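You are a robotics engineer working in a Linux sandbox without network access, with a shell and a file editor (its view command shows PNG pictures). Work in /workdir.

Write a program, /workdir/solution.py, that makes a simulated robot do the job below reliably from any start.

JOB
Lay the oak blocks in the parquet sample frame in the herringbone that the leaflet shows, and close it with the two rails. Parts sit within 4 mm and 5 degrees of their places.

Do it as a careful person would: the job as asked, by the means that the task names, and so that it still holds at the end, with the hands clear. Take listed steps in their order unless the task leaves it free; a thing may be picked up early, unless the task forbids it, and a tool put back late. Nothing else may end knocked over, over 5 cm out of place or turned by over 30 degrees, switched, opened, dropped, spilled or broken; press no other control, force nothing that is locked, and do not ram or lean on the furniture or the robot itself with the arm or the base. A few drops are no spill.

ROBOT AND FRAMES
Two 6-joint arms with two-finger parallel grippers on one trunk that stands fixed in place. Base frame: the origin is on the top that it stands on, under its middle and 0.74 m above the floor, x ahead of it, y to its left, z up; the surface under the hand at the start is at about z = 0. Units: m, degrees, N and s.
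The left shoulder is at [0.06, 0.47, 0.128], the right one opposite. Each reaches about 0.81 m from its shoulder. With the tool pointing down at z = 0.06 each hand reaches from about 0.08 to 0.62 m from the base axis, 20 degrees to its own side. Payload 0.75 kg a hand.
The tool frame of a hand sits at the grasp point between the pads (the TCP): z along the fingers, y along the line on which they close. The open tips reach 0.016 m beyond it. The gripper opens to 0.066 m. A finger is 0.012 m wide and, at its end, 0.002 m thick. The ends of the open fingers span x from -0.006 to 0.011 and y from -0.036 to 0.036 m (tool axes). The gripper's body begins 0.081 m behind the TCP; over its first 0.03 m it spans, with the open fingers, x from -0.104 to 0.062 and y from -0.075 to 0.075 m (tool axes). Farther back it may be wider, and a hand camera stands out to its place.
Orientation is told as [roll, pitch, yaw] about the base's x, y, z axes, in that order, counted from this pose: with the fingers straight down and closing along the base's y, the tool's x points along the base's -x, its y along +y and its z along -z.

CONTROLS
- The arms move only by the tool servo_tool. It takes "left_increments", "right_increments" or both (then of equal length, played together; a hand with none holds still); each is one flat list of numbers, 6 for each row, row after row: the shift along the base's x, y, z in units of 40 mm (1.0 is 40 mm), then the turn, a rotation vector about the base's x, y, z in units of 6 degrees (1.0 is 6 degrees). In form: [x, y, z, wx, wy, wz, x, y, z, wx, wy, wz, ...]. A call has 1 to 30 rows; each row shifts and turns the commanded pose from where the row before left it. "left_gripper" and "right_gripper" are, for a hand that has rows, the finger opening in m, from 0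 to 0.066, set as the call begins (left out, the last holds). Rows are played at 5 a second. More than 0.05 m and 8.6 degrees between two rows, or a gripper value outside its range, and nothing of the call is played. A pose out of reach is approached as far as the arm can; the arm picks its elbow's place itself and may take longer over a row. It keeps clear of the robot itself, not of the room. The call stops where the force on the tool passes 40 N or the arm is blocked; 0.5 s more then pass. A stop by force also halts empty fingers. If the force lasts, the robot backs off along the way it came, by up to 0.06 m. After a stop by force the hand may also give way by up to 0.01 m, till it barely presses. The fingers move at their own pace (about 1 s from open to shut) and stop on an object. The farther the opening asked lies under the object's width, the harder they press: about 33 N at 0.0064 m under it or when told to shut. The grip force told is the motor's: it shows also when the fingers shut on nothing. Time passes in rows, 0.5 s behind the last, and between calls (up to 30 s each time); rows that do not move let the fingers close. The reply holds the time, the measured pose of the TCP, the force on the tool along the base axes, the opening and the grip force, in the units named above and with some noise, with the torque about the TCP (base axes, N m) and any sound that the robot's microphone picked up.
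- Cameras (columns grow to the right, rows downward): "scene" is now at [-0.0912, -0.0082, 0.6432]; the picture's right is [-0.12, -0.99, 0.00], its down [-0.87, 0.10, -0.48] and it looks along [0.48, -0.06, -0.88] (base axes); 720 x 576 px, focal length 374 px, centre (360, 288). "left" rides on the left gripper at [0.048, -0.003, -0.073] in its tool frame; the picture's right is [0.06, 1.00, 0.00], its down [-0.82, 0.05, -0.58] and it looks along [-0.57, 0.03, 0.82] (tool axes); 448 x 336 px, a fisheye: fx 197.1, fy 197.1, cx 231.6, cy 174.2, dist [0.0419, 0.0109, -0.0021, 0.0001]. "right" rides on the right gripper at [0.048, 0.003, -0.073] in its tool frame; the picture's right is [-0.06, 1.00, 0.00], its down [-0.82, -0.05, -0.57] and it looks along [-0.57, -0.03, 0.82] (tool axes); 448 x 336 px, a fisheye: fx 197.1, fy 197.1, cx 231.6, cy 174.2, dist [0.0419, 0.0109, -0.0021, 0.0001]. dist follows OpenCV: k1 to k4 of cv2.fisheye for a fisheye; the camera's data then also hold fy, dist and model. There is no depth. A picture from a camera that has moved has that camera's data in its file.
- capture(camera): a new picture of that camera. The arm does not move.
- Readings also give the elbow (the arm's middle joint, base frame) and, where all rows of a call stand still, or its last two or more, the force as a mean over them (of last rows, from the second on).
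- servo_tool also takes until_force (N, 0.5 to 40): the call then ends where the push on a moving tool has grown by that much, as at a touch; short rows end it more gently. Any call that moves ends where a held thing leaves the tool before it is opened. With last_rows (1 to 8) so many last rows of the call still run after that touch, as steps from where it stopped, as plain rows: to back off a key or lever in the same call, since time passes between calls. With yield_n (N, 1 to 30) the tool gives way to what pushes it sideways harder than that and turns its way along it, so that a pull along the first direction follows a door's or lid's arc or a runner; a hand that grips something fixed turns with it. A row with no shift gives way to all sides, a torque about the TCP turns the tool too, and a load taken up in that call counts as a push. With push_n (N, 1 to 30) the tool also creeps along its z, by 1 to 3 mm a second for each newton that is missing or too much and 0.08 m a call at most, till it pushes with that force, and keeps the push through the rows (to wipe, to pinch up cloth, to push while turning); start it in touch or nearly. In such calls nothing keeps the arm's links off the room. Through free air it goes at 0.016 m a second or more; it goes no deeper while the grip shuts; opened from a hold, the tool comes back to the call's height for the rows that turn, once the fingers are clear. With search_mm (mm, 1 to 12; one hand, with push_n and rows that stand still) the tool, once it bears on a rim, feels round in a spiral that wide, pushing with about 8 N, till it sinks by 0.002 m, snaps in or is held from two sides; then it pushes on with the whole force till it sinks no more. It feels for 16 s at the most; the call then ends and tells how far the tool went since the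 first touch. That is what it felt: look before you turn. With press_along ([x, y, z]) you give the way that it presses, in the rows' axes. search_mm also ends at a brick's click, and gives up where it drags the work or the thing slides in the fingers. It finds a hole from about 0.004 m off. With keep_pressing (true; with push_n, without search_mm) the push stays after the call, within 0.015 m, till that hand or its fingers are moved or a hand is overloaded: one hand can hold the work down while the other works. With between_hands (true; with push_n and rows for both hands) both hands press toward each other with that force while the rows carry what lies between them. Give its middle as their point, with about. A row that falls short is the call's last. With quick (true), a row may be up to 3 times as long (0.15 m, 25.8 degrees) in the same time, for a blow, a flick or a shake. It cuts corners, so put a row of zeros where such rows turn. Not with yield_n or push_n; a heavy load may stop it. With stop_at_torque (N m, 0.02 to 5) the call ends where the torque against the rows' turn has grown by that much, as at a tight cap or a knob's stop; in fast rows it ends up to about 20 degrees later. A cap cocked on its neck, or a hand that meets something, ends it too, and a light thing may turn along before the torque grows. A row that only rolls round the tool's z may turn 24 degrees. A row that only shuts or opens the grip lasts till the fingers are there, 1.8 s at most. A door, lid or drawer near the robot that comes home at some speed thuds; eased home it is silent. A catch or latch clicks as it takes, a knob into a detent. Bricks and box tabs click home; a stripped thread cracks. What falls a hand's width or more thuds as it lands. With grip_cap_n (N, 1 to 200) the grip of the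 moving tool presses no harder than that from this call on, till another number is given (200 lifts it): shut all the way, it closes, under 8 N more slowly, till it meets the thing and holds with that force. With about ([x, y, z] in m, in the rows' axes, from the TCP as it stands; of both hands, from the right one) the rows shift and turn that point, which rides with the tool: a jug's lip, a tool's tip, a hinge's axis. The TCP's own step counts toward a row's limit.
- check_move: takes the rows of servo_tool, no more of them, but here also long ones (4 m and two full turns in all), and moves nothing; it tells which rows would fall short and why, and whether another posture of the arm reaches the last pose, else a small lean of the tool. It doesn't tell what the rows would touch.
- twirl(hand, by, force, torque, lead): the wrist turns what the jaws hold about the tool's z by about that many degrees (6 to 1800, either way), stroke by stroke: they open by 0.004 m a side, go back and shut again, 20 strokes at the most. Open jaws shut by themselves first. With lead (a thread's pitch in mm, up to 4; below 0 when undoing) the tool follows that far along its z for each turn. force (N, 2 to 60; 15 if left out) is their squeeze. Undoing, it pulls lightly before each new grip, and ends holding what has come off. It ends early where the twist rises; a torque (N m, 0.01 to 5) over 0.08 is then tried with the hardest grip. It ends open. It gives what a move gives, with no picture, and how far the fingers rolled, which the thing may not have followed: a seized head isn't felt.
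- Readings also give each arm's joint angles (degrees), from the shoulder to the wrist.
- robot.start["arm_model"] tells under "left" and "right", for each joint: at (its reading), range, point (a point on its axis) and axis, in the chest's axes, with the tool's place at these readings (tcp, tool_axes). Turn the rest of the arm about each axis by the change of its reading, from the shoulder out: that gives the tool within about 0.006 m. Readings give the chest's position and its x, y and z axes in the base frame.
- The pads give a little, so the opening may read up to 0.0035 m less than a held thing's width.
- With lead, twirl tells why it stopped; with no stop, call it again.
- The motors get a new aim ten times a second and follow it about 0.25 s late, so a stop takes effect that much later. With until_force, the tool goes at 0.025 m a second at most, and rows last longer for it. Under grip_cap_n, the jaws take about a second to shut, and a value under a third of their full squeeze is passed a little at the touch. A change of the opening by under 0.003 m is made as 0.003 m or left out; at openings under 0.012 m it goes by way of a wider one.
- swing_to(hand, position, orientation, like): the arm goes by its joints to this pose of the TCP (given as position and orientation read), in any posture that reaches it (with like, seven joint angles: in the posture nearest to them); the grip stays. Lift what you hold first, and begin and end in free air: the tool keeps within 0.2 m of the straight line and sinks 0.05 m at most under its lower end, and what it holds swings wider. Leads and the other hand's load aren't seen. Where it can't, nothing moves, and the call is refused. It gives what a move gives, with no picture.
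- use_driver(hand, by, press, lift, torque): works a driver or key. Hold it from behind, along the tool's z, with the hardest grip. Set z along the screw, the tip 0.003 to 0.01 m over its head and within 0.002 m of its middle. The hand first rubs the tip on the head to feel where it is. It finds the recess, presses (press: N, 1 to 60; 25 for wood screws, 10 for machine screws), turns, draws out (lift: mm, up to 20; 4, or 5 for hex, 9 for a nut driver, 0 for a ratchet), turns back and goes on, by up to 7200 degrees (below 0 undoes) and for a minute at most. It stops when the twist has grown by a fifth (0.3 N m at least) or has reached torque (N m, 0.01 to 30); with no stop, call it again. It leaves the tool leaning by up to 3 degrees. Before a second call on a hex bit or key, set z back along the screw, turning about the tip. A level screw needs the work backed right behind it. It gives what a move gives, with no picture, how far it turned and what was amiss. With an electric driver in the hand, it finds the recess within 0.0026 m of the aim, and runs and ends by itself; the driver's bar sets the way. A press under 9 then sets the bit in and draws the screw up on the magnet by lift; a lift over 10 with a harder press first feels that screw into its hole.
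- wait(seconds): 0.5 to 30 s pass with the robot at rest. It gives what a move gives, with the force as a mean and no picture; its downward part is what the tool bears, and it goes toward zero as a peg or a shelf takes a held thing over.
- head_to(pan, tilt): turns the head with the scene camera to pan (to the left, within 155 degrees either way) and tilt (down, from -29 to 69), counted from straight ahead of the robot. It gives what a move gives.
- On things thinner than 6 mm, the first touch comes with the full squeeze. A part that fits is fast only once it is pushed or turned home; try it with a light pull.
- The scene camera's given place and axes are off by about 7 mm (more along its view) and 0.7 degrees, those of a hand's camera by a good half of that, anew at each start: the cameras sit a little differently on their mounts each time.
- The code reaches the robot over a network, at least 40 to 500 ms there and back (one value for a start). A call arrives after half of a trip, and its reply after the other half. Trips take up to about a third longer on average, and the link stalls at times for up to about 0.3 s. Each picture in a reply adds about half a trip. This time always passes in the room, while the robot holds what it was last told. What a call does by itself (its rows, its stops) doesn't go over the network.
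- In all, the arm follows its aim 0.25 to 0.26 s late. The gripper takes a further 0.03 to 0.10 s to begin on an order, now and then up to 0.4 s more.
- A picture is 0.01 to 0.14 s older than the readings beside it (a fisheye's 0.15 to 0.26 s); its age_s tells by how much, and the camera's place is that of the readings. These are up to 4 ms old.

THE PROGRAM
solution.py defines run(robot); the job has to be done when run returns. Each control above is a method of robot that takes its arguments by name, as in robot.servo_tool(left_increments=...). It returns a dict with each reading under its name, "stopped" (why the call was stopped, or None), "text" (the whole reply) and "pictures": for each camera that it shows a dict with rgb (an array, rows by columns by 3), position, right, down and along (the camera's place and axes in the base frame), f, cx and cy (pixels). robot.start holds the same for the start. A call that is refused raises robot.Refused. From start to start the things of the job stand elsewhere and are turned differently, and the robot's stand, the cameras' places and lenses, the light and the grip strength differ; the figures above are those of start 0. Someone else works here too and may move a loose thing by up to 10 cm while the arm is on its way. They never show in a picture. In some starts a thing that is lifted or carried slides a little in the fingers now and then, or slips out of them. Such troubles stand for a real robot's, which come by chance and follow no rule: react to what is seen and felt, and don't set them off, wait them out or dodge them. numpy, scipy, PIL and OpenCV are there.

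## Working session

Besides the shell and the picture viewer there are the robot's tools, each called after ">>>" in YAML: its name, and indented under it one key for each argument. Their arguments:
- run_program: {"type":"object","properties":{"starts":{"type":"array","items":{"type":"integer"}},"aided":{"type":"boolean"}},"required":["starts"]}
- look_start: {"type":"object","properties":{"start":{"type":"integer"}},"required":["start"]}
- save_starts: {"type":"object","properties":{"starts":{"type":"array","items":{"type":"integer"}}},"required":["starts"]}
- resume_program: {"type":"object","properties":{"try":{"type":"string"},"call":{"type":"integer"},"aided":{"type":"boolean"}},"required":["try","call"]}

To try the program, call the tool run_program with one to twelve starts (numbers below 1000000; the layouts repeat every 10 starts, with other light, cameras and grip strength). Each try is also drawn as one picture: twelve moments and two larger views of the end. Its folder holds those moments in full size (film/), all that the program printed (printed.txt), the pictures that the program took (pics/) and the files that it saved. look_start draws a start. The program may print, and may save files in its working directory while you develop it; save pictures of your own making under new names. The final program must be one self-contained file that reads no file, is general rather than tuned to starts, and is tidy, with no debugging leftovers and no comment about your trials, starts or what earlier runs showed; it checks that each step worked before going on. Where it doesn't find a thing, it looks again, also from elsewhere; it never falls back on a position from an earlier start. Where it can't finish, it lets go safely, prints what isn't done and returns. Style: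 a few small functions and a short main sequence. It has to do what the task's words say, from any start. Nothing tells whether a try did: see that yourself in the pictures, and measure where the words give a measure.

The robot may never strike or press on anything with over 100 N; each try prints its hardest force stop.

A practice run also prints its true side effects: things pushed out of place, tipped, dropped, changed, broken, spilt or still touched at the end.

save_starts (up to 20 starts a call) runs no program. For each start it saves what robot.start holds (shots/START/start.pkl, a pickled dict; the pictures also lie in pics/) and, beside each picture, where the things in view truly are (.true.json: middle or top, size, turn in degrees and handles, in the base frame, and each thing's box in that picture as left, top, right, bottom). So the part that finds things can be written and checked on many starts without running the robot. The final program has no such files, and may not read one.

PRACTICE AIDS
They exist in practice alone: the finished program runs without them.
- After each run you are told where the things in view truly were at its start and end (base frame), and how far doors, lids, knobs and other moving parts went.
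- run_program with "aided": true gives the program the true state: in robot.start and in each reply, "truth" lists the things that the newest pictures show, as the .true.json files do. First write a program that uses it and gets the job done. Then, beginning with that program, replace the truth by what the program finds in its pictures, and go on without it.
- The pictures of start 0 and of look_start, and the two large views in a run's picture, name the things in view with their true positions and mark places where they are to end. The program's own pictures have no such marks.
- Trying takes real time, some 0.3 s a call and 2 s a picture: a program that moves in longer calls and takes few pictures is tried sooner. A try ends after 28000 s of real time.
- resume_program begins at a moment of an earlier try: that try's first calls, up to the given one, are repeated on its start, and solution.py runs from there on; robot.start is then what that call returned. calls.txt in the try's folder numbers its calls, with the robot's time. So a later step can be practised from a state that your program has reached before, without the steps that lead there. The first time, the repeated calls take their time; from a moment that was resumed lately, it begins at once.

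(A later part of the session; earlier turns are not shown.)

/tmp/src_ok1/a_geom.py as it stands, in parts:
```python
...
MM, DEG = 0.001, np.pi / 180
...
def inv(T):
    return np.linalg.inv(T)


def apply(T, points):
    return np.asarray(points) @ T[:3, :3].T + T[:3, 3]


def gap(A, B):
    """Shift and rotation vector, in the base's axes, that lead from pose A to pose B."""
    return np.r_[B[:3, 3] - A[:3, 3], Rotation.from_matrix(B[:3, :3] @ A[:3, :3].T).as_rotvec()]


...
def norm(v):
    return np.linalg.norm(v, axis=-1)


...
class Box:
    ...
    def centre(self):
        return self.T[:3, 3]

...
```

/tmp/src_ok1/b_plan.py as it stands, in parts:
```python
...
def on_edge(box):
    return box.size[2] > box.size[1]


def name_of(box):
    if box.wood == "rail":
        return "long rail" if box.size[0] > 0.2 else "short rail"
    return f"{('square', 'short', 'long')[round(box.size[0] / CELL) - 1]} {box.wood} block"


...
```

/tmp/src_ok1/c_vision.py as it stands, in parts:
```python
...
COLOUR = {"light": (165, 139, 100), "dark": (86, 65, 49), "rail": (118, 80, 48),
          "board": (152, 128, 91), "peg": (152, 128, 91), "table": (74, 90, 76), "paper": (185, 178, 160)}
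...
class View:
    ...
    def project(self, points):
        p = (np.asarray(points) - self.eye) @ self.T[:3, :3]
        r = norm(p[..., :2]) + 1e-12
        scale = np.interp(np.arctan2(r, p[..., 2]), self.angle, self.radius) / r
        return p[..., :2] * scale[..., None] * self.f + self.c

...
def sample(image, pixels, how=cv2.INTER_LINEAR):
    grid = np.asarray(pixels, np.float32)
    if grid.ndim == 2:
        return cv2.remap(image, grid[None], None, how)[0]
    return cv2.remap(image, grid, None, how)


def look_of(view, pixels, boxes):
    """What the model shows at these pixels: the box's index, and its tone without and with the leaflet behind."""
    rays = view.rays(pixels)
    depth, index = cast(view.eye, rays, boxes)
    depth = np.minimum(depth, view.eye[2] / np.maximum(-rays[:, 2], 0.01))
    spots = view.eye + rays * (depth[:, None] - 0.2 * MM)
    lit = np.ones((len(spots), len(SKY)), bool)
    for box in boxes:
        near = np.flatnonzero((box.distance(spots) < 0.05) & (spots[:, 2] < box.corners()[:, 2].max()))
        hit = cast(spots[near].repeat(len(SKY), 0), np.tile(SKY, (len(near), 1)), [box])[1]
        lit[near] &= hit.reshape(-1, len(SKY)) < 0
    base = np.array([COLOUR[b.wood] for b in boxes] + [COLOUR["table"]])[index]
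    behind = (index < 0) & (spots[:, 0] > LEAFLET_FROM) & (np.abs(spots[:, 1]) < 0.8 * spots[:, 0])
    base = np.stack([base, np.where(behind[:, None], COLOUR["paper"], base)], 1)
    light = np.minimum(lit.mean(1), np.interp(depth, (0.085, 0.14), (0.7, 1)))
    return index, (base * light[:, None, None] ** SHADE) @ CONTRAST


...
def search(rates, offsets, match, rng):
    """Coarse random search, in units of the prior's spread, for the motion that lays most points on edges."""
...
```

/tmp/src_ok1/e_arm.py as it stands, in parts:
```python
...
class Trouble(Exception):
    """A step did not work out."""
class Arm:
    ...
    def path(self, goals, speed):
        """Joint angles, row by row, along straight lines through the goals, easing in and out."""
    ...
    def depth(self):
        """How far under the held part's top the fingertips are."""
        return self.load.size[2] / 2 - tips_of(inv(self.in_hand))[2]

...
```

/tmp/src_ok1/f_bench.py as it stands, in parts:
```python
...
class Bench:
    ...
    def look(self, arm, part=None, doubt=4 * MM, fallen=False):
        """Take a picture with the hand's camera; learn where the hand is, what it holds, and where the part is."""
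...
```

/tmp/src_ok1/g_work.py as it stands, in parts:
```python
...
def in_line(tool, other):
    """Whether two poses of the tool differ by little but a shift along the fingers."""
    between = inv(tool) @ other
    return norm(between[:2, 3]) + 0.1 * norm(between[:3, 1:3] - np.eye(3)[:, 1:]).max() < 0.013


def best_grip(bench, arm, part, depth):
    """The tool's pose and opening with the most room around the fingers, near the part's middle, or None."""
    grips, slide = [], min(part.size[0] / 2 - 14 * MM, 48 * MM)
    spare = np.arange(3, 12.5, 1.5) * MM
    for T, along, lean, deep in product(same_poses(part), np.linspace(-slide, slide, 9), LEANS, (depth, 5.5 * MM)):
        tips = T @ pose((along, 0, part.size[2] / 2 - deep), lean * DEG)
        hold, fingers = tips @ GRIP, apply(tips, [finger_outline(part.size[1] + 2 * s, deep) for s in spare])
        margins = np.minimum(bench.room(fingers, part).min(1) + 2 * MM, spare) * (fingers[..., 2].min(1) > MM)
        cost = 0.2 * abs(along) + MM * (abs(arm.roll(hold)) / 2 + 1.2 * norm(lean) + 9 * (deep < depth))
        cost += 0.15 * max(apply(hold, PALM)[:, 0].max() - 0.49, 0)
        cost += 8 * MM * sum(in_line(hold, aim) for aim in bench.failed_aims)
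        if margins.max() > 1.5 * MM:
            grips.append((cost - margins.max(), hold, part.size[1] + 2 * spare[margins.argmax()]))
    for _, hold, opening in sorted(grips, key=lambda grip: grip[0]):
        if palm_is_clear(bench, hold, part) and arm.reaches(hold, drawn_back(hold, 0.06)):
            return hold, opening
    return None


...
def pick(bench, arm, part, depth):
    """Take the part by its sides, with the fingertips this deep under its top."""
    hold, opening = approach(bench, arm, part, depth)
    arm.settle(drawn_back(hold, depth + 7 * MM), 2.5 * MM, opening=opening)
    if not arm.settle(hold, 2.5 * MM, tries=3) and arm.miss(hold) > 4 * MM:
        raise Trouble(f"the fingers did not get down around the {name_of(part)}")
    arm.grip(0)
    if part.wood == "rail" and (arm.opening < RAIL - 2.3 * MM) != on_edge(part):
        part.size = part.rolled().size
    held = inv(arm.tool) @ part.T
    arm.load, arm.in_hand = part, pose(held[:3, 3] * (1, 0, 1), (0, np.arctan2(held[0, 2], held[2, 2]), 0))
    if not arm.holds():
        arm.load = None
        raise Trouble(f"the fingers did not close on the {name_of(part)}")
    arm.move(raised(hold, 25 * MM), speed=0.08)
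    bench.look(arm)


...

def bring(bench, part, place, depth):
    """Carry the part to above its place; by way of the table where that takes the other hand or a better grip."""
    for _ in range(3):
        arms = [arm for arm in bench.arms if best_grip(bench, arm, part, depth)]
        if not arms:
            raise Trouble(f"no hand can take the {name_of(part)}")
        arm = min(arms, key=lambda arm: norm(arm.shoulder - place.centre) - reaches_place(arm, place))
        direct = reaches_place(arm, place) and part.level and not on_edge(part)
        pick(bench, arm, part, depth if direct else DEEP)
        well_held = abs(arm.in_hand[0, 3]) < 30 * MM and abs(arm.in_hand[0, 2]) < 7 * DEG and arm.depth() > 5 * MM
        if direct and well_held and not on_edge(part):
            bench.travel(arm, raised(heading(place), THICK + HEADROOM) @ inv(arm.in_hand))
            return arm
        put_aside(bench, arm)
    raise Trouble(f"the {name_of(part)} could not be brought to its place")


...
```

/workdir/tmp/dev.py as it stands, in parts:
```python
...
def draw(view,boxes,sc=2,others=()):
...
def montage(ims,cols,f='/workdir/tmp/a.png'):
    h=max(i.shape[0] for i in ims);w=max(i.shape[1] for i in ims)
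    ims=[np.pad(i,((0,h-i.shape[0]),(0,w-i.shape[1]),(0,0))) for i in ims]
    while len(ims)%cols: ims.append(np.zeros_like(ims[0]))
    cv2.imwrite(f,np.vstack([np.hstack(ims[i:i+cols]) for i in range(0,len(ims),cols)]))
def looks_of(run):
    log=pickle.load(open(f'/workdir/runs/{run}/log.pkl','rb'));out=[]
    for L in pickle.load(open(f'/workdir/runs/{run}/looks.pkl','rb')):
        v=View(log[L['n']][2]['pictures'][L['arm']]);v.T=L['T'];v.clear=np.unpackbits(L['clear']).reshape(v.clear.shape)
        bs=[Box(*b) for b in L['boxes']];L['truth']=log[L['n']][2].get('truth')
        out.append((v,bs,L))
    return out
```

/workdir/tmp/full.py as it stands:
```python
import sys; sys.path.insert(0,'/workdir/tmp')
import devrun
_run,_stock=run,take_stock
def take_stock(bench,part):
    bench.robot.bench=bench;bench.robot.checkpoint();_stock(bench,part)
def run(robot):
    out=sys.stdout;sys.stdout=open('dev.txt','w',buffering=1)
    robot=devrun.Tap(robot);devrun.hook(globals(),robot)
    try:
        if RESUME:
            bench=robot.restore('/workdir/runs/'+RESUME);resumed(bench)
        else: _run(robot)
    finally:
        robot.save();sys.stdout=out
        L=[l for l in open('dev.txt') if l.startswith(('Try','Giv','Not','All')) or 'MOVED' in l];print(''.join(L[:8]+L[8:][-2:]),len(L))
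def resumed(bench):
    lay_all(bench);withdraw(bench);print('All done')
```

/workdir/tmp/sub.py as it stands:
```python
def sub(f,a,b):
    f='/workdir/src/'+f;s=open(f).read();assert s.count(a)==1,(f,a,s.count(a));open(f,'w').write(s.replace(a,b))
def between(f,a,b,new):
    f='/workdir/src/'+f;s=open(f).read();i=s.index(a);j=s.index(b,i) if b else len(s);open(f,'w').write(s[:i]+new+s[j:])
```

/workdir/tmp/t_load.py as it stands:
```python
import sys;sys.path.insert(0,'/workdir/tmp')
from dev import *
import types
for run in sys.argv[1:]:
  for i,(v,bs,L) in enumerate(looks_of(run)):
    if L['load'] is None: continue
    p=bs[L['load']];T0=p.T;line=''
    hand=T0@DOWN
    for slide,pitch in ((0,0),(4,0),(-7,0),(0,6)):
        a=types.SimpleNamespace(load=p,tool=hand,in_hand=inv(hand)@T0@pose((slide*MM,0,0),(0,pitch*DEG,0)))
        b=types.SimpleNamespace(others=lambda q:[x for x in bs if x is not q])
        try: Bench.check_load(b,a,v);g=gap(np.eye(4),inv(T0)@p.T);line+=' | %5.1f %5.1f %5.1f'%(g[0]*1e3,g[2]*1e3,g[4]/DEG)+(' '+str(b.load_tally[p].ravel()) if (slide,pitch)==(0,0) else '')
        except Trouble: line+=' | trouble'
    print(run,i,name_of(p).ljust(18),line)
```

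```bash
cd /workdir && python - <<'P'
import sys;sys.path.insert(0,'/workdir/tmp')
from dev import *
Ls=looks_of('024_start15');ims=[]
for i in (82,90):
    v,bs,L=Ls[i];ims.append(cv2.resize(v.rgb[:,:,::-1].astype(np.uint8),None,fx=2,fy=2,interpolation=cv2.INTER_CUBIC)[100:600,200:720]);ims.append(draw(v,bs)[100:600,200:720])
for r,i in (('024_start12',43),('021_start13',77)):
    v,bs,L=looks_of(r)[i];ims.append(draw(v,bs)[100:600,200:720])
montage(ims,3)
P
grep -h "load" runs/024_*/dev.txt | awk '{for(i=1;i<=NF;i++) if($i=="load") print}' | sed 's/.*load/load/' | python -c "
import sys,re
for l in sys.stdin:
    v=[float(x) for x in re.search(r'\[(.*?)\]',l).group(1).split()]
    if abs(v[4])>2.5: print(l.strip()[:170])
"
```

```text
load 90/92+40/40 [ 0.9  0.5 11.7  0.1 -9.7 -0. ] est-true [ 0.3  1.9 -0.  -0.1] tilt 10 0.1s
load 88/92+37/37 [  1.6  -0.1  14.1   0.  -21.8  -0.1] est-true [-0.6  0.5  0.5  0.2] tilt 12 0.2s
load 12/15+59/59 [ 1.8 -0.  16.9  0.   2.8  0. ] est-true [-0.4  0.4  0.2  0.5] tilt 4 0.2s
load 6/9+55/66 [  5.8  -1.1  15.   -0.1 -12.5  -0.4] est-true [ 1.4  0.2  1.4 -0.2] TRUE-PLACE [ 0.4  1.6 37.   0. ] tilt 1 0.2s
load 6/7+27/29 [  4.9  -1.   13.   -0.  -15.5  -0.5] est-true [ 1.1 -0.1  2.9  0.2] TRUE-PLACE [-9.6 -6.4 31.  -2. ] tilt 7 0.2s
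load 13/15+10/13 [  5.3  -1.1  12.6   0.  -15.5  -0.6] est-true [ 0.5 -0.5  3.   1.4] TRUE-PLACE [ -6.6 -26.4  29.   -6. ] tilt 13 0.2s
load 8/10+11/14 [  5.7  -1.   12.    0.  -15.3  -0.4] est-true [ 1.6 -0.5  3.1  1.7] TRUE-PLACE [ -8.6 -25.4  29.   -6. ] tilt 15 0.2s
load 5/16+38/46 [  4.2  -0.9  13.2  -0.2 -14.2   0.2] est-true [-0.5 -1.6  2.1  0.8] tilt 16 0.2s
```

View /workdir/tmp/a.png

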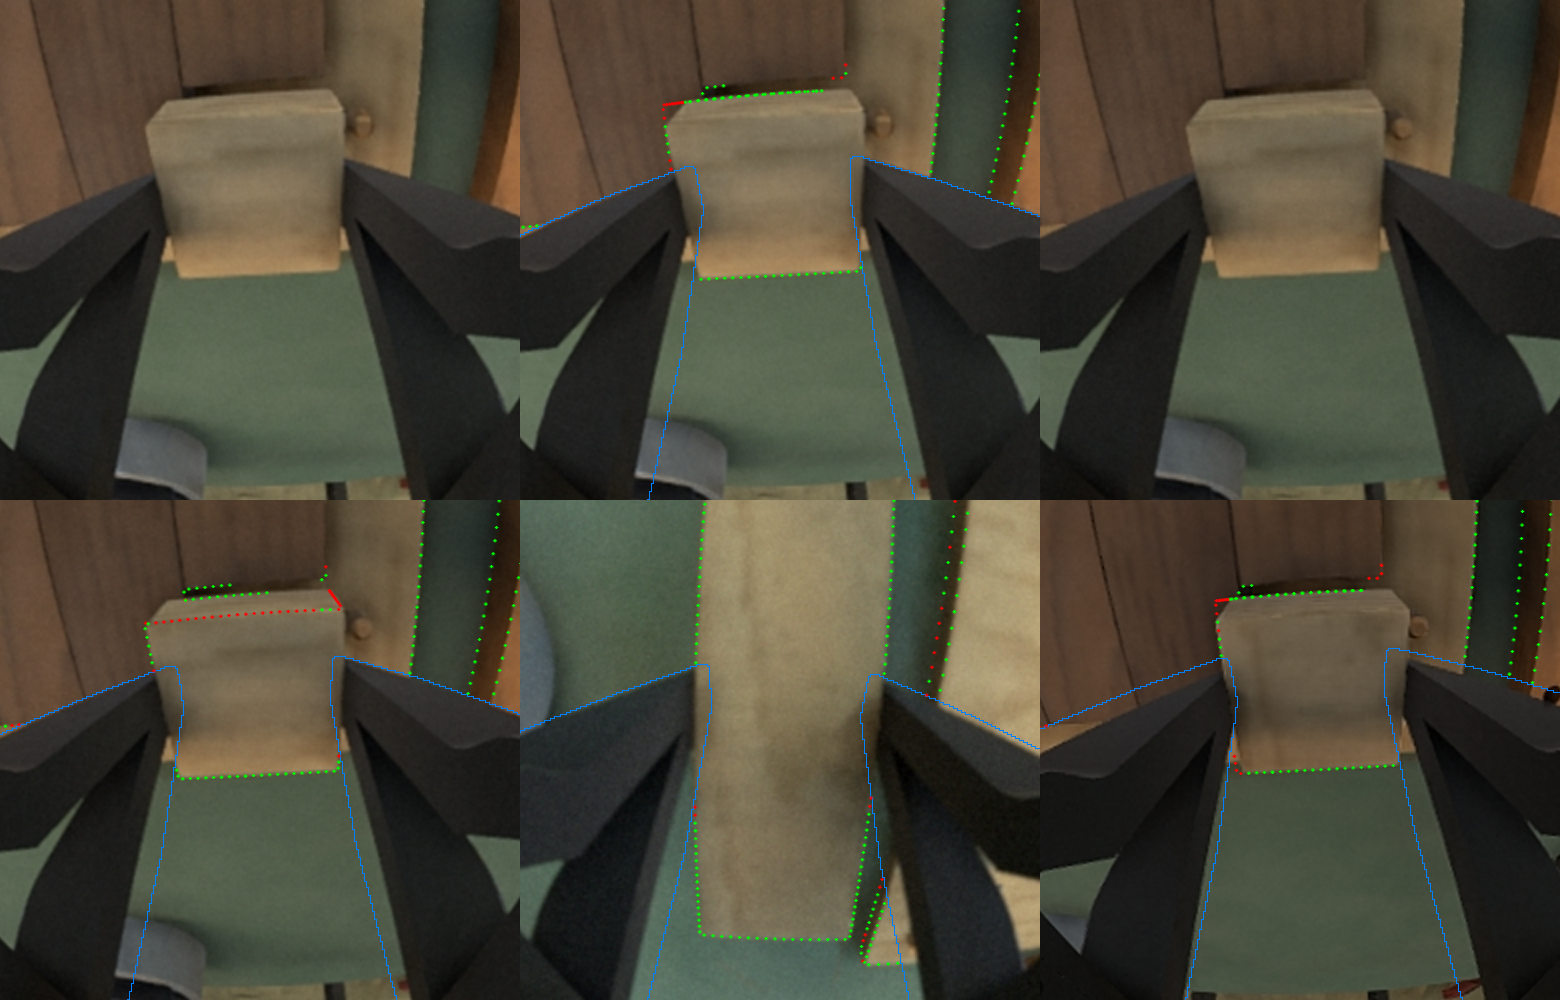

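```bash
cd /workdir && python - <<'P'
import sys;sys.path.insert(0,'/workdir/tmp')
from dev import *
ims=[]
for run in ('024_start10','024_start11','024_start16','024_start17'):
  for i,(v,bs,L) in enumerate(looks_of(run)):
    if L['load'] is None: continue
    p=bs[L['load']]
    if p.size[0]>.05: continue
    e=apply(inv(p.T),v.eye);s=np.sign(e[0]);ys=np.linspace(-.012,.012,5)
    f=lambda P:sample(v.rgb,v.project(apply(p.T,P))).mean()/np.mean(COLOUR[p.wood])
    end=[(s*.021,y,0) for y in ys];top=[(s*.017,y,.01) for y in ys];far=[(-s*.017,y,.01) for y in ys]
    print(run[-2:],i,p.wood,'z %.3f end %.2f top %.2f far %.2f'%(p.centre[2],f(end),f(top),f(far)),'depth %.3f %.3f %.3f'%tuple(norm(apply(p.T,q[2])-v.eye) for q in (end,top,far)))
P
```

```text
10 27 dark z 0.035 end 0.71 top 0.99 far 0.87 depth 0.084 0.076 0.093
10 28 dark z 0.058 end 0.66 top 0.67 far 0.75 depth 0.084 0.075 0.093
10 30 dark z 0.035 end 0.69 top 0.72 far 0.72 depth 0.095 0.087 0.105
10 31 dark z 0.058 end 1.02 top 1.06 far 1.07 depth 0.095 0.087 0.105
10 60 dark z 0.036 end 0.78 top 0.92 far 0.88 depth 0.093 0.085 0.103
10 61 dark z 0.058 end 0.77 top 0.76 far 0.81 depth 0.093 0.085 0.103
10 80 light z 0.036 end 0.73 top 0.91 far 0.64 depth 0.082 0.074 0.091
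10 81 light z 0.058 end 0.68 top 0.73 far 0.72 depth 0.082 0.074 0.090
10 83 light z 0.036 end 0.65 top 0.67 far 0.72 depth 0.101 0.092 0.109
10 84 light z 0.060 end 0.64 top 0.66 far 0.68 depth 0.101 0.092 0.108
11 24 dark z 0.036 end 0.90 top 0.80 far 0.81 depth 0.084 0.075 0.091
11 25 dark z 0.057 end 0.85 top 0.88 far 0.85 depth 0.083 0.075 0.091
11 51 dark z 0.035 end 0.96 top 0.87 far 1.13 depth 0.094 0.086 0.103
11 52 dark z 0.057 end 0.91 top 0.94 far 1.08 depth 0.093 0.085 0.103
11 71 light z 0.036 end 0.72 top 0.84 far 0.74 depth 0.082 0.074 0.089
11 72 light z 0.059 end 0.55 top 0.62 far 0.59 depth 0.083 0.074 0.090
11 74 light z 0.034 end 0.88 top 0.96 far 1.05 depth 0.100 0.091 0.107
11 75 light z 0.060 end 0.87 top 0.83 far 1.01 depth 0.099 0.091 0.107
16 21 dark z 0.034 end 0.83 top 0.80 far 0.75 depth 0.092 0.084 0.102
16 22 dark z 0.059 end 0.71 top 0.76 far 1.03 depth 0.092 0.084 0.103
16 49 dark z 0.034 end 0.67 top 0.96 far 1.27 depth 0.084 0.075 0.093
16 50 dark z 0.057 end 0.71 top 0.65 far 0.90 depth 0.084 0.075 0.093
16 69 light z 0.034 end 0.72 top 0.95 far 0.77 depth 0.092 0.084 0.103
16 70 light z 0.059 end 0.60 top 0.74 far 0.53 depth 0.092 0.085 0.103
16 72 light z 0.035 end 0.64 top 0.76 far 1.00 depth 0.090 0.082 0.097
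16 73 light z 0.058 end 0.76 top 0.79 far 0.88 depth 0.090 0.081 0.097
17 21 dark z 0.034 end 1.13 top 1.28 far 0.96 depth 0.083 0.075 0.092
17 22 dark z 0.059 end 0.83 top 0.79 far 0.75 depth 0.083 0.075 0.093
17 48 dark z 0.034 end 0.89 top 1.00 far 0.93 depth 0.096 0.088 0.105
17 49 dark z 0.058 end 0.71 top 0.63 far 0.74 depth 0.096 0.088 0.106
17 68 light z 0.034 end 0.73 top 0.80 far 0.65 depth 0.084 0.076 0.093
17 69 light z 0.058 end 0.56 top 0.60 far 0.56 depth 0.084 0.076 0.094
17 71 light z 0.034 end 0.67 top 0.70 far 0.85 depth 0.103 0.095 0.111
17 72 light z 0.058 end 0.76 top 0.73 far 0.71 depth 0.103 0.095 0.111
```

```bash
cd /workdir && python - <<'P'
import sys;sys.path.insert(0,'/workdir/tmp')
from sub import *
sub('c_vision.py','''    light = np.minimum(lit.mean(1), np.interp(depth, (0.085, 0.14), (0.7, 1)))
''','''    in_hand = np.interp(depth, (0.106, 0.12), (1, 0))
    light = 0.75 * in_hand + (1 - in_hand) * np.minimum(lit.mean(1), np.interp(depth, (0.085, 0.14), (0.7, 1)))
''')
sub('g_work.py','''        cost += 8 * MM * sum(in_line(hold, aim) for aim in bench.failed_aims)
''','''        cost += 8 * MM * sum(in_line(hold, aim) for aim in bench.failed_aims) + MM * norm(gap(tool, hold)[3:])
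''')
sub('g_work.py','''    grips, slide = [], min(''','''    grips, tool, slide = [], arm.tool, min(''')
sub('g_work.py','''        well_held = abs(arm.in_hand[0, 3]) < 30 * MM and abs(arm.in_hand[0, 2]) < 7 * DEG and arm.depth() > 5 * MM
        if direct and well_held and not on_edge(part):
''','''        if direct and well_held(arm):
''')
sub('g_work.py','''def bring(''','''def well_held(arm):
    """Whether the part sits in the fingers as it must to be laid: flat, near its middle and not too shallow."""
    square = abs(arm.in_hand[0, 2]) < 7 * DEG and not on_edge(arm.load)
    return square and abs(arm.in_hand[0, 3]) < 30 * MM and arm.depth() > 4 * MM


def look_at_load(bench, arm):
    bench.look(arm)
    if not well_held(arm):
        raise Trouble(f"the {name_of(arm.load)} has slid in the fingers")


def bring(''')
sub('g_work.py','''        bench.look(arm)
        T, margin = landing''','''        look_at_load(bench, arm)
        T, margin = landing''')
sub('g_work.py','''    bench.look(arm)
    axes, seat, depth''','''    look_at_load(bench, arm)
    axes, seat, depth''')
P
python tmp/t_load.py 024_start15 024_start16 024_start10 024_start12 021_start13 | grep "square\|short d"
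```

```text
024_start15 17 short dark block    |  -0.2  -0.1   0.0 [52 57 88 88] |  -0.2  -0.1   0.0 |  -0.2  -0.1   0.1 |  -0.1   0.1   1.1
024_start15 18 short dark block    |  -0.1  -0.0  -0.2 [38 40 29 29] |   0.9   1.2  -7.3 |   0.9   1.2  -7.3 |   0.2   1.4   3.1
024_start15 23 square dark block   |  -0.0   0.0   0.2 [14 17 61 61] |   0.1  -0.0   0.4 |  -0.0   0.1   0.4 |   0.2   0.4   4.6
024_start15 24 square dark block   |  -0.4   0.1   0.0 [10 11 35 37] |  -0.4   0.1   0.0 |  -0.4   0.1   0.0 |  -0.0  -0.2   5.0
024_start15 52 square dark block   |  -0.0   0.0   0.2 [12 15 62 62] |   0.1  -0.1   0.4 |   0.0   0.0   0.6 |   0.0   0.1   0.8
024_start15 53 square dark block   |   0.0   0.0   0.2 [12 14 55 55] |   0.1  -0.0   0.3 |   0.0   0.1   0.4 |   0.0   0.1   0.6
024_start15 62 short dark block    |   0.0  -0.0   0.0 [56 58 88 88] |   0.0  -0.0   0.0 |   0.0  -0.0   0.0 |   0.2   0.2   0.9
024_start15 63 short dark block    |   0.1  -0.0  -0.1 [34 37 64 64] |   0.1  -0.1  -0.1 |   0.1  -0.1  -0.1 |   0.5   1.1   2.6
024_start15 78 square light block  |   0.2  -0.0   0.7 [13 16 59 59] |   0.3   0.0   1.9 |   0.3   0.0   1.9 |   0.4   0.3   4.7
024_start15 79 square light block  |  -0.1   0.3   0.7 [13 15 59 59] |  -0.0   0.2   0.8 |  -0.0   0.4   1.6 |   0.1   0.6   4.4
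024_start15 81 square light block  |  -0.0   0.1   0.6 [15 18 60 60] |   0.1   0.0   0.8 |   0.0   0.2   1.7 |   0.2   0.4   4.9
024_start15 82 square light block  |  -0.1  -0.2  -0.1 [ 6  9 38 41] |   1.6  -2.3  13.0 |   1.6  -2.3  13.0 |   1.7  -2.2  13.3
024_start15 83 square light block  |   0.1   0.4  -0.2 [ 6  8 39 41] |   0.2   0.2  -1.0 |   0.1   0.3  -0.8 |   0.4  -0.1   7.1
024_start15 84 square light block  |  -0.0   0.1   0.0 [12 14 11 14] |   0.1   0.4  -0.7 |  -0.2  -0.0   1.4 |   0.9  -2.8  13.0
024_start15 85 square light block  |  -0.0   0.3   0.1 [ 9 11 11 14] |   1.1   3.3  -6.7 |  -0.5  -0.0   2.9 |   1.1  -3.0  14.7
024_start15 86 square light block  |   1.7  -1.8  14.7 [14 16 60 60] |   1.5  -1.8  12.9 |   1.6  -1.8  14.6 |   1.7  -1.7  15.3
024_start15 89 square light block  |   0.0   0.1   0.6 [15 19 60 60] |   0.1   0.0   0.8 |   0.1   0.2   1.7 |   0.3   0.4   4.8
024_start15 90 square light block  |  -0.1  -0.2   0.5 [ 8 10 50 50] |   0.0  -0.1   2.2 |   0.0  -0.1   2.1 |   0.1   0.3   5.2
024_start16 16 short dark block    |   0.1   0.0   0.0 [49 53 53 54] |   0.1   0.0   0.0 |   0.1   0.0   0.0 |   0.1   0.2   1.2
024_start16 17 short dark block    |   0.0  -0.1   0.2 [38 42 38 38] |   0.0  -0.1   0.3 |   0.0  -0.1   0.3 |  -0.1   1.3   2.8
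024_start16 21 square dark block   |  -0.2   0.0   0.2 [ 8 11 59 59] |  -0.1  -0.1   0.3 |  -0.2   0.1   0.7 |  -0.2   0.2   1.0
024_start16 22 square dark block   |  -0.2   0.1   0.1 [ 7  9 33 34] |  -0.2   0.1   0.5 |  -0.2   0.1   0.4 |  -0.1  -0.0   5.1
024_start16 49 square dark block   |  -0.1  -0.0   0.2 [11 14 65 65] |   0.0  -0.0   0.4 |  -0.0   0.0   0.5 |  -0.0   0.0   0.6
024_start16 50 square dark block   |  -0.0   0.1   0.1 [12 13 57 58] |   0.0   0.0   0.3 |  -0.0   0.1   0.3 |  -0.0   0.1   0.5
024_start16 54 short dark block    |   0.1  -0.0  -0.0 [59 62 46 46] |   0.1  -0.1  -0.0 |   0.1  -0.1  -0.0 |  -0.0   0.1   0.6
024_start16 55 short dark block    |   0.0  -0.0  -0.1 [35 38 39 39] |   0.0  -0.1  -0.1 |   0.0  -0.1  -0.1 |   0.3   1.2   2.5
024_start16 69 square light block  |   0.1  -0.1   0.1 [ 9 12 59 59] |   0.2  -0.2   0.2 |   0.1  -0.1   0.2 |   0.1  -0.0   0.6
024_start16 70 square light block  |  -0.0   0.2   0.4 [ 7 11 59 59] |   0.1   0.1   0.5 |  -0.0   0.3   1.4 |   0.0   0.9   4.8
024_start16 72 square light block  |  -0.0   0.2   0.5 [14 16 60 60] |   0.1   0.1   0.6 |   0.0   0.2   1.2 |   0.2   0.6   4.7
024_start16 73 square light block  |   0.1  -0.3   0.5 [ 8 10 48 48] |   0.2  -0.2   1.7 |   0.2  -0.2   1.6 |   0.4   0.2   5.2
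024_start10 21 short dark block    |  -0.1   0.2  -0.0 [59 62 46 46] |  -0.1   0.2  -0.0 |  -0.1   0.2  -0.0 |  -0.1   0.4   0.6
024_start10 22 short dark block    |   0.1  -0.0  -0.0 [41 44 29 30] |   0.1  -0.1  -0.2 |   0.1  -0.1  -0.1 |   0.3   1.5   3.1
024_start10 27 square dark block   |  -0.0   0.1   0.2 [12 16 64 64] |   0.1   0.0   0.3 |  -0.0   0.2   0.6 |   0.2   0.6   4.4
024_start10 28 square dark block   |   0.3   0.0   0.2 [14 16 64 64] |   0.3  -0.1   0.3 |   0.3   0.0   0.4 |   0.3   0.0   0.6
024_start10 30 square dark block   |  -0.0  -0.1   0.1 [ 9 11 56 57] |   0.1  -0.2   0.2 |  -0.0  -0.0   0.4 |  -0.0   0.7   5.0
024_start10 31 square dark block   |   0.1   0.0  -0.1 [ 9 10 32 33] |   0.1  -0.0   0.3 |   0.1   0.0  -0.3 |   0.3   0.3   5.3
024_start10 60 square dark block   |  -0.0   0.2   0.3 [ 9 12 57 57] |   0.1   0.0   0.5 |   0.0   0.2   1.1 |   0.1   0.7   4.8
024_start10 61 square dark block   |   0.0  -0.1   0.1 [ 9 10 51 52] |   0.1  -0.2   0.2 |   0.0  -0.1   0.3 |   0.2   0.5   4.8
024_start10 65 short dark block    |  -0.0   0.1  -0.0 [60 62 43 43] |  -0.0   0.1  -0.0 |  -0.0   0.1  -0.0 |   0.0   0.3   0.9
024_start10 66 short dark block    |  -0.1  -0.2  -0.1 [39 41 40 40] |  -0.1  -0.2  -0.1 |  -0.1  -0.2  -0.1 |  -0.1  -0.2  -0.1
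024_start10 80 square light block  |   0.1   0.1   0.5 [11 15 66 66] |   0.1   0.1   1.1 |   0.1   0.1   1.1 |   0.3   0.4   4.1
024_start10 81 square light block  |   0.3  -0.0   0.7 [11 14 65 65] |   0.3  -0.1   0.8 |   0.3   0.0   1.5 |   0.5   0.3   4.4
024_start10 83 square light block  |   0.2  -0.0   0.2 [13 15 54 54] |   0.3  -0.2   0.4 |   0.2   0.0   0.8 |   0.3   0.4   5.0
024_start10 84 square light block  |   0.1   0.0   0.2 [ 7  8 40 41] |   0.4  -0.4   0.4 |   0.2   0.1   1.5 |   0.3   0.6   5.5
024_start12 17 short dark block    |  -0.0   0.2   0.0 [57 60 65 65] |  -0.0   0.2   0.0 |  -0.0   0.2   0.0 |   0.1   0.4   0.7
024_start12 18 short dark block    |   0.2  -0.2   0.1 [40 45 40 40] |   0.2  -0.2   0.1 |   0.2  -0.2   0.1 |   0.5   1.3   3.0
024_start12 22 square dark block   |   0.0   0.0   0.3 [12 13 64 64] |   0.1  -0.0   0.3 |   0.0   0.1   0.6 |   0.0   0.1   0.7
024_start12 23 square dark block   |   0.2  -0.7  -0.0 [ 5  9 32 36] |   0.4  -1.3  -0.0 |   0.4  -1.3  -0.1 |   0.6  -0.6   5.4
024_start12 56 square dark block   |  -0.0   0.1   0.1 [12 14 64 64] |   0.1   0.1   0.3 |  -0.0   0.2   0.3 |   0.0   0.2   0.4
024_start12 57 square dark block   |  -0.1  -0.0   0.1 [12 15 56 56] |  -0.1  -0.1   0.2 |  -0.1  -0.0   0.2 |  -0.1  -0.0   0.4
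024_start12 61 short dark block    |  -0.0   0.0  -0.0 [59 64 91 91] |  -0.0   0.0  -0.0 |  -0.0   0.0  -0.0 |   0.1   0.2   0.8
024_start12 62 short dark block    |   0.1  -0.1  -0.0 [35 37 57 58] |   0.1  -0.1  -0.0 |   0.1  -0.1  -0.0 |   0.5   1.2   2.8
024_start12 63 short dark block    |   0.0  -0.4  -0.0 [53 56 80 81] |   0.0  -0.4  -0.1 |   0.0  -0.4  -0.1 |   0.2  -0.2   1.2
024_start12 77 square light block  |  -0.1   0.2   0.6 [11 14 63 63] |  -0.0   0.0   0.7 |  -0.1   0.3   1.6 |   0.0   0.6   4.6
024_start12 78 square light block  |   0.1  -0.1   0.0 [12 15 59 59] |   0.3  -0.2   0.1 |   0.2  -0.1   0.1 |   0.2  -0.1   0.3
024_start12 80 square light block  |  -0.0   0.2   0.4 [12 17 60 60] |   0.0   0.1   0.6 |  -0.0   0.3   1.1 |   0.1   0.6   4.6
024_start12 81 square light block  |  -0.0  -0.3   0.3 [ 8 10 51 51] |   0.0  -0.2   1.0 |   0.0  -0.2   1.0 |   0.2   0.4   5.3
021_start13 16 short dark block    |  -0.1   0.3   0.0 [63 65 49 49] |  -0.1   0.3   0.0 |  -0.1   0.3   0.0 |  -0.2   0.4   0.6
021_start13 17 short dark block    |   0.2  -0.1   0.1 [43 47 32 32] |   0.2  -0.0   0.2 |   0.2  -0.0   0.2 |   0.4   1.3   2.8
021_start13 22 square dark block   |  -0.1  -0.1   0.3 [14 17 66 66] |  -0.1  -0.1   0.5 |  -0.1  -0.1   0.5 |  -0.1  -0.1   0.6
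021_start13 23 square dark block   |   0.2  -0.1  -0.0 [13 15 66 66] |   0.2  -0.2   0.1 |   0.2  -0.1  -0.1 |   0.2  -0.1   0.0
021_start13 25 square dark block   |  -0.1   0.0   0.2 [12 14 62 62] |  -0.0  -0.1   0.3 |  -0.1   0.1   0.4 |  -0.1   0.1   0.6
021_start13 26 square dark block   |   0.1   0.0   0.0 [11 13 35 38] |   0.1   0.0   0.1 |   0.1   0.0   0.1 |   0.3   0.3   5.0
021_start13 53 square dark block   |  -0.0  -0.0   0.2 [12 14 63 63] |   0.0  -0.1   0.4 |  -0.0   0.0   0.5 |  -0.0   0.0   0.7
021_start13 54 square dark block   |   0.0   0.1   0.1 [14 16 55 56] |   0.1   0.0   0.3 |   0.0   0.1   0.2 |   0.2   0.5   4.4
021_start13 58 short dark block    |  -0.0   0.1  -0.1 [57 60 87 87] |  -0.0   0.1  -0.1 |  -0.0   0.1  -0.1 |   0.2   0.3   1.1
021_start13 59 short dark block    |  -0.1  -0.1  -0.1 [32 35 60 63] |  -0.1  -0.2  -0.1 |  -0.1  -0.2  -0.1 |   0.3   1.2   3.2
021_start13 73 square light block  |   0.1   0.1   0.7 [15 17 66 66] |   0.1   0.2   1.3 |   0.1   0.2   1.3 |   0.2   0.5   4.2
021_start13 74 square light block  |   0.2  -0.0   0.7 [14 17 66 66] |   0.3  -0.1   0.8 |   0.2   0.0   1.4 |   0.4   0.3   4.1
021_start13 76 square light block  |   0.0   0.0   0.6 [14 17 58 58] |   0.1  -0.1   0.7 |   0.1   0.1   1.6 |   0.3   0.3   4.9
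021_start13 77 square light block  |  -0.1   0.0   0.1 [ 5 10 36 39] |   1.6  -2.3  12.2 |   0.5  -1.2   3.8 |   0.8  -1.5   6.2
```

```bash
cd /workdir && wc -l src/*.py && cat build.sh
```

```text
  114 src/a_geom.py
   56 src/b_plan.py
  260 src/c_vision.py
  163 src/d_survey.py
  255 src/e_arm.py
  183 src/f_bench.py
  375 src/g_work.py
   88 src/h_main.py
 1494 total
#!/bin/bash
# build.sh final | dev [RUN/cpN.pkl [extra.py]]
cd /workdir
python - "$@" <<'P'
import sys,glob
s='\n\n'.join(open(f).read() for f in sorted(glob.glob('src/*.py')))
if sys.argv[1]!='final':
    s+='\nRESUME=%r\n'%(sys.argv[2] if len(sys.argv)>2 else None)+open('tmp/full.py').read()
    if len(sys.argv)>3: s+=open(sys.argv[3]).read()
open('solution.py','w').write(s)
P
python -c "import solution" && wc -l solution.py
```

```bash
cd /workdir && cat src/a_geom.py src/b_plan.py
```

```text
"""Lay the herringbone parquet sample: twelve oak blocks in the leaflet's order, then the two rails.

All poses are 4x4 matrices in metres. The head camera finds the parts, the hand cameras measure
them and the hand itself by fitting box models to picture edges, and every part is set down beside
its place and pushed home into the corner that the walls and its neighbours form.
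"""
from contextlib import suppress
from dataclasses import dataclass
from itertools import chain, product

import cv2
import numpy as np
from scipy.spatial.transform import Rotation

MM, DEG = 0.001, np.pi / 180


# ---------------------------------------------------------------- poses and boxes

def pose(xyz=(0, 0, 0), turn=(0, 0, 0)):
    """The pose with this position and rotation vector."""
    T = np.eye(4)
    T[:3, :3], T[:3, 3] = Rotation.from_rotvec(turn).as_matrix(), xyz
    return T


def flat(x=0.0, y=0.0, z=0.0, yaw=0.0):
    return pose((x, y, z), (0, 0, yaw))


def inv(T):
    return np.linalg.inv(T)


def apply(T, points):
    return np.asarray(points) @ T[:3, :3].T + T[:3, 3]


def gap(A, B):
    """Shift and rotation vector, in the base's axes, that lead from pose A to pose B."""
    return np.r_[B[:3, 3] - A[:3, 3], Rotation.from_matrix(B[:3, :3] @ A[:3, :3].T).as_rotvec()]


def nudge(step, pivot):
    """The motion that shifts by step[:3] and turns by step[3:] about the pivot."""
    return pose(pivot + step[:3], step[3:]) @ pose(-pivot)


def yaw_of(T):
    return np.arctan2(T[1, 0], T[0, 0])


def wrapped(angle):
    return (angle + np.pi) % (2 * np.pi) - np.pi


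def norm(v):
    return np.linalg.norm(v, axis=-1)


@dataclass(eq=False)
class Box:
    wood: str
    size: np.ndarray
    T: np.ndarray

    @property
    def centre(self):
        return self.T[:3, 3]

    @property
    def level(self):
        return self.T[2, 2] > 0.9999

    def at(self, T):
        return Box(self.wood, self.size, T)

    def rolled(self):
        """The same box in the same place, counting the next long face as its top."""
        return Box(self.wood, self.size[[0, 2, 1]], self.T @ pose(turn=(np.pi / 2, 0, 0)))

    def corners(self):
        return apply(self.T, CUBE * self.size / 2)

    def section(self):
        """Points all over the box's middle layer, closest along the rim, in its own axes."""
        x, y = (np.linspace(-s / 2, s / 2, 2 * int(s / 0.007) + 1) for s in self.size[:2])
        return np.array([(a, b, 0) for i, a in enumerate(x) for j, b in enumerate(y)
                         if i in (0, len(x) - 1) or j in (0, len(y) - 1) or i % 2 == j % 2 == 0])

    def distance(self, points):
        """How far the points lie outside; a peg is round."""
        p = np.abs(apply(inv(self.T), points))
        if self.wood == "peg":
            p[..., 0], p[..., 1] = norm(p[..., :2]), 0
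        out = p - self.size / 2
        return norm(np.maximum(out, 0)) + np.minimum(out.max(-1), 0)


CUBE = np.array([(x, y, z) for x in (-1, 1) for y in (-1, 1) for z in (-1, 1)], float)
CUBE_EDGES = [(a, b) for a in range(8) for b in range(a) if a ^ b in (1, 2, 4)]


def cast(origin, rays, boxes):
    """For each ray: the distance to the first box, and that box's index or -1."""
    depth, index = np.full(len(rays), np.inf), np.full(len(rays), -1)
    for k, box in enumerate(boxes):
        R = box.T[:3, :3]
        o, d = (origin - box.centre) @ R, rays @ R + 1e-12
        middle, reach = -o / d, box.size / 2 / np.abs(d)
        enter, leave = np.maximum.reduce(list((middle - reach).T)), np.minimum.reduce(list((middle + reach).T))
        hit = (enter < leave) & (enter > 0) & (enter < depth)
        depth[hit], index[hit] = enter[hit], k
    return depth, index
# ---------------------------------------------------------------- the sample, in the frame's own axes
# The origin lies on the table under the corner between the two fixed walls; the field is at -x, -y.

CELL, THICK, FLOOR, RAIL = 42 * MM, 20 * MM, 12 * MM, 22 * MM


def slab(wood, x0, x1, y0, y1, z0, z1):
    """The box between these bounds in mm, with its own x along its longer side."""
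    dx, dy, dz = (x1 - x0) * MM, (y1 - y0) * MM, (z1 - z0) * MM
    T = flat((x0 + x1) / 2 * MM, (y0 + y1) / 2 * MM, (z0 + z1) / 2 * MM, np.pi / 2 if dy > dx else 0)
    return Box(wood, np.array([max(dx, dy), min(dx, dy), dz]), T)


def block(wood, row, column, rows, columns):
    """A block over these cells, pushed up to its neighbours; it is a little smaller than the cells."""
    x, y, dx, dy = -41.7 * (row + rows / 2), -41.7 * (column + columns / 2), 21 * rows - 0.2, 21 * columns - 0.2
    return slab(wood, x - dx, x + dx, y - dy, y + dy, 12, 32)


FRAME = [slab("board", -203, 26, -329, 26, 0, 12), slab("rail", 0, 22, -317, 22, 12, 32),
         slab("rail", -191, 0, 0, 22, 12, 32)]
PEGS = [slab("peg", x - 4, x + 4, y - 4, y + 4, 12, 26)
        for x, y in ((-24.5, -306), (-144.5, -306), (-180, -299.5), (-180, -17.5))]
BLOCKS = [block("dark", 0, 0, 3, 1), block("dark", 0, 1, 2, 1),
          block("dark", 0, 2, 1, 1), block("light", 0, 3, 1, 3),
          block("light", 1, 2, 1, 3), block("light", 2, 1, 1, 3),
          block("light", 3, 0, 1, 3), block("dark", 3, 3, 1, 1),
          block("dark", 2, 4, 2, 1), block("dark", 1, 5, 3, 1),
          block("dark", 0, 6, 3, 1), block("light", 3, 6, 1, 1)]
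RAILS = [slab("rail", -168.5, -0.5, -317, -295, 12, 32), slab("rail", -191, -169, -316.5, -0.5, 12, 32)]
PLACES = BLOCKS + RAILS


def alike(a, b):
    return a.wood == b.wood and np.allclose(sorted(a.size), sorted(b.size))


def on_edge(box):
    return box.size[2] > box.size[1]


def name_of(box):
    if box.wood == "rail":
        return "long rail" if box.size[0] > 0.2 else "short rail"
    return f"{('square', 'short', 'long')[round(box.size[0] / CELL) - 1]} {box.wood} block"


def same_poses(box):
    """The poses in which the box fills the same space with the same face up."""
    turns = 4 if np.isclose(box.size[0], box.size[1]) else 2
    return [box.T @ flat(yaw=2 * np.pi * k / turns) for k in range(turns)]


def misfit(part, place):
    """How far the part's worst corner lies from the place's."""
    return norm(part.corners()[:, None] - place.corners()).min(1).max()
```

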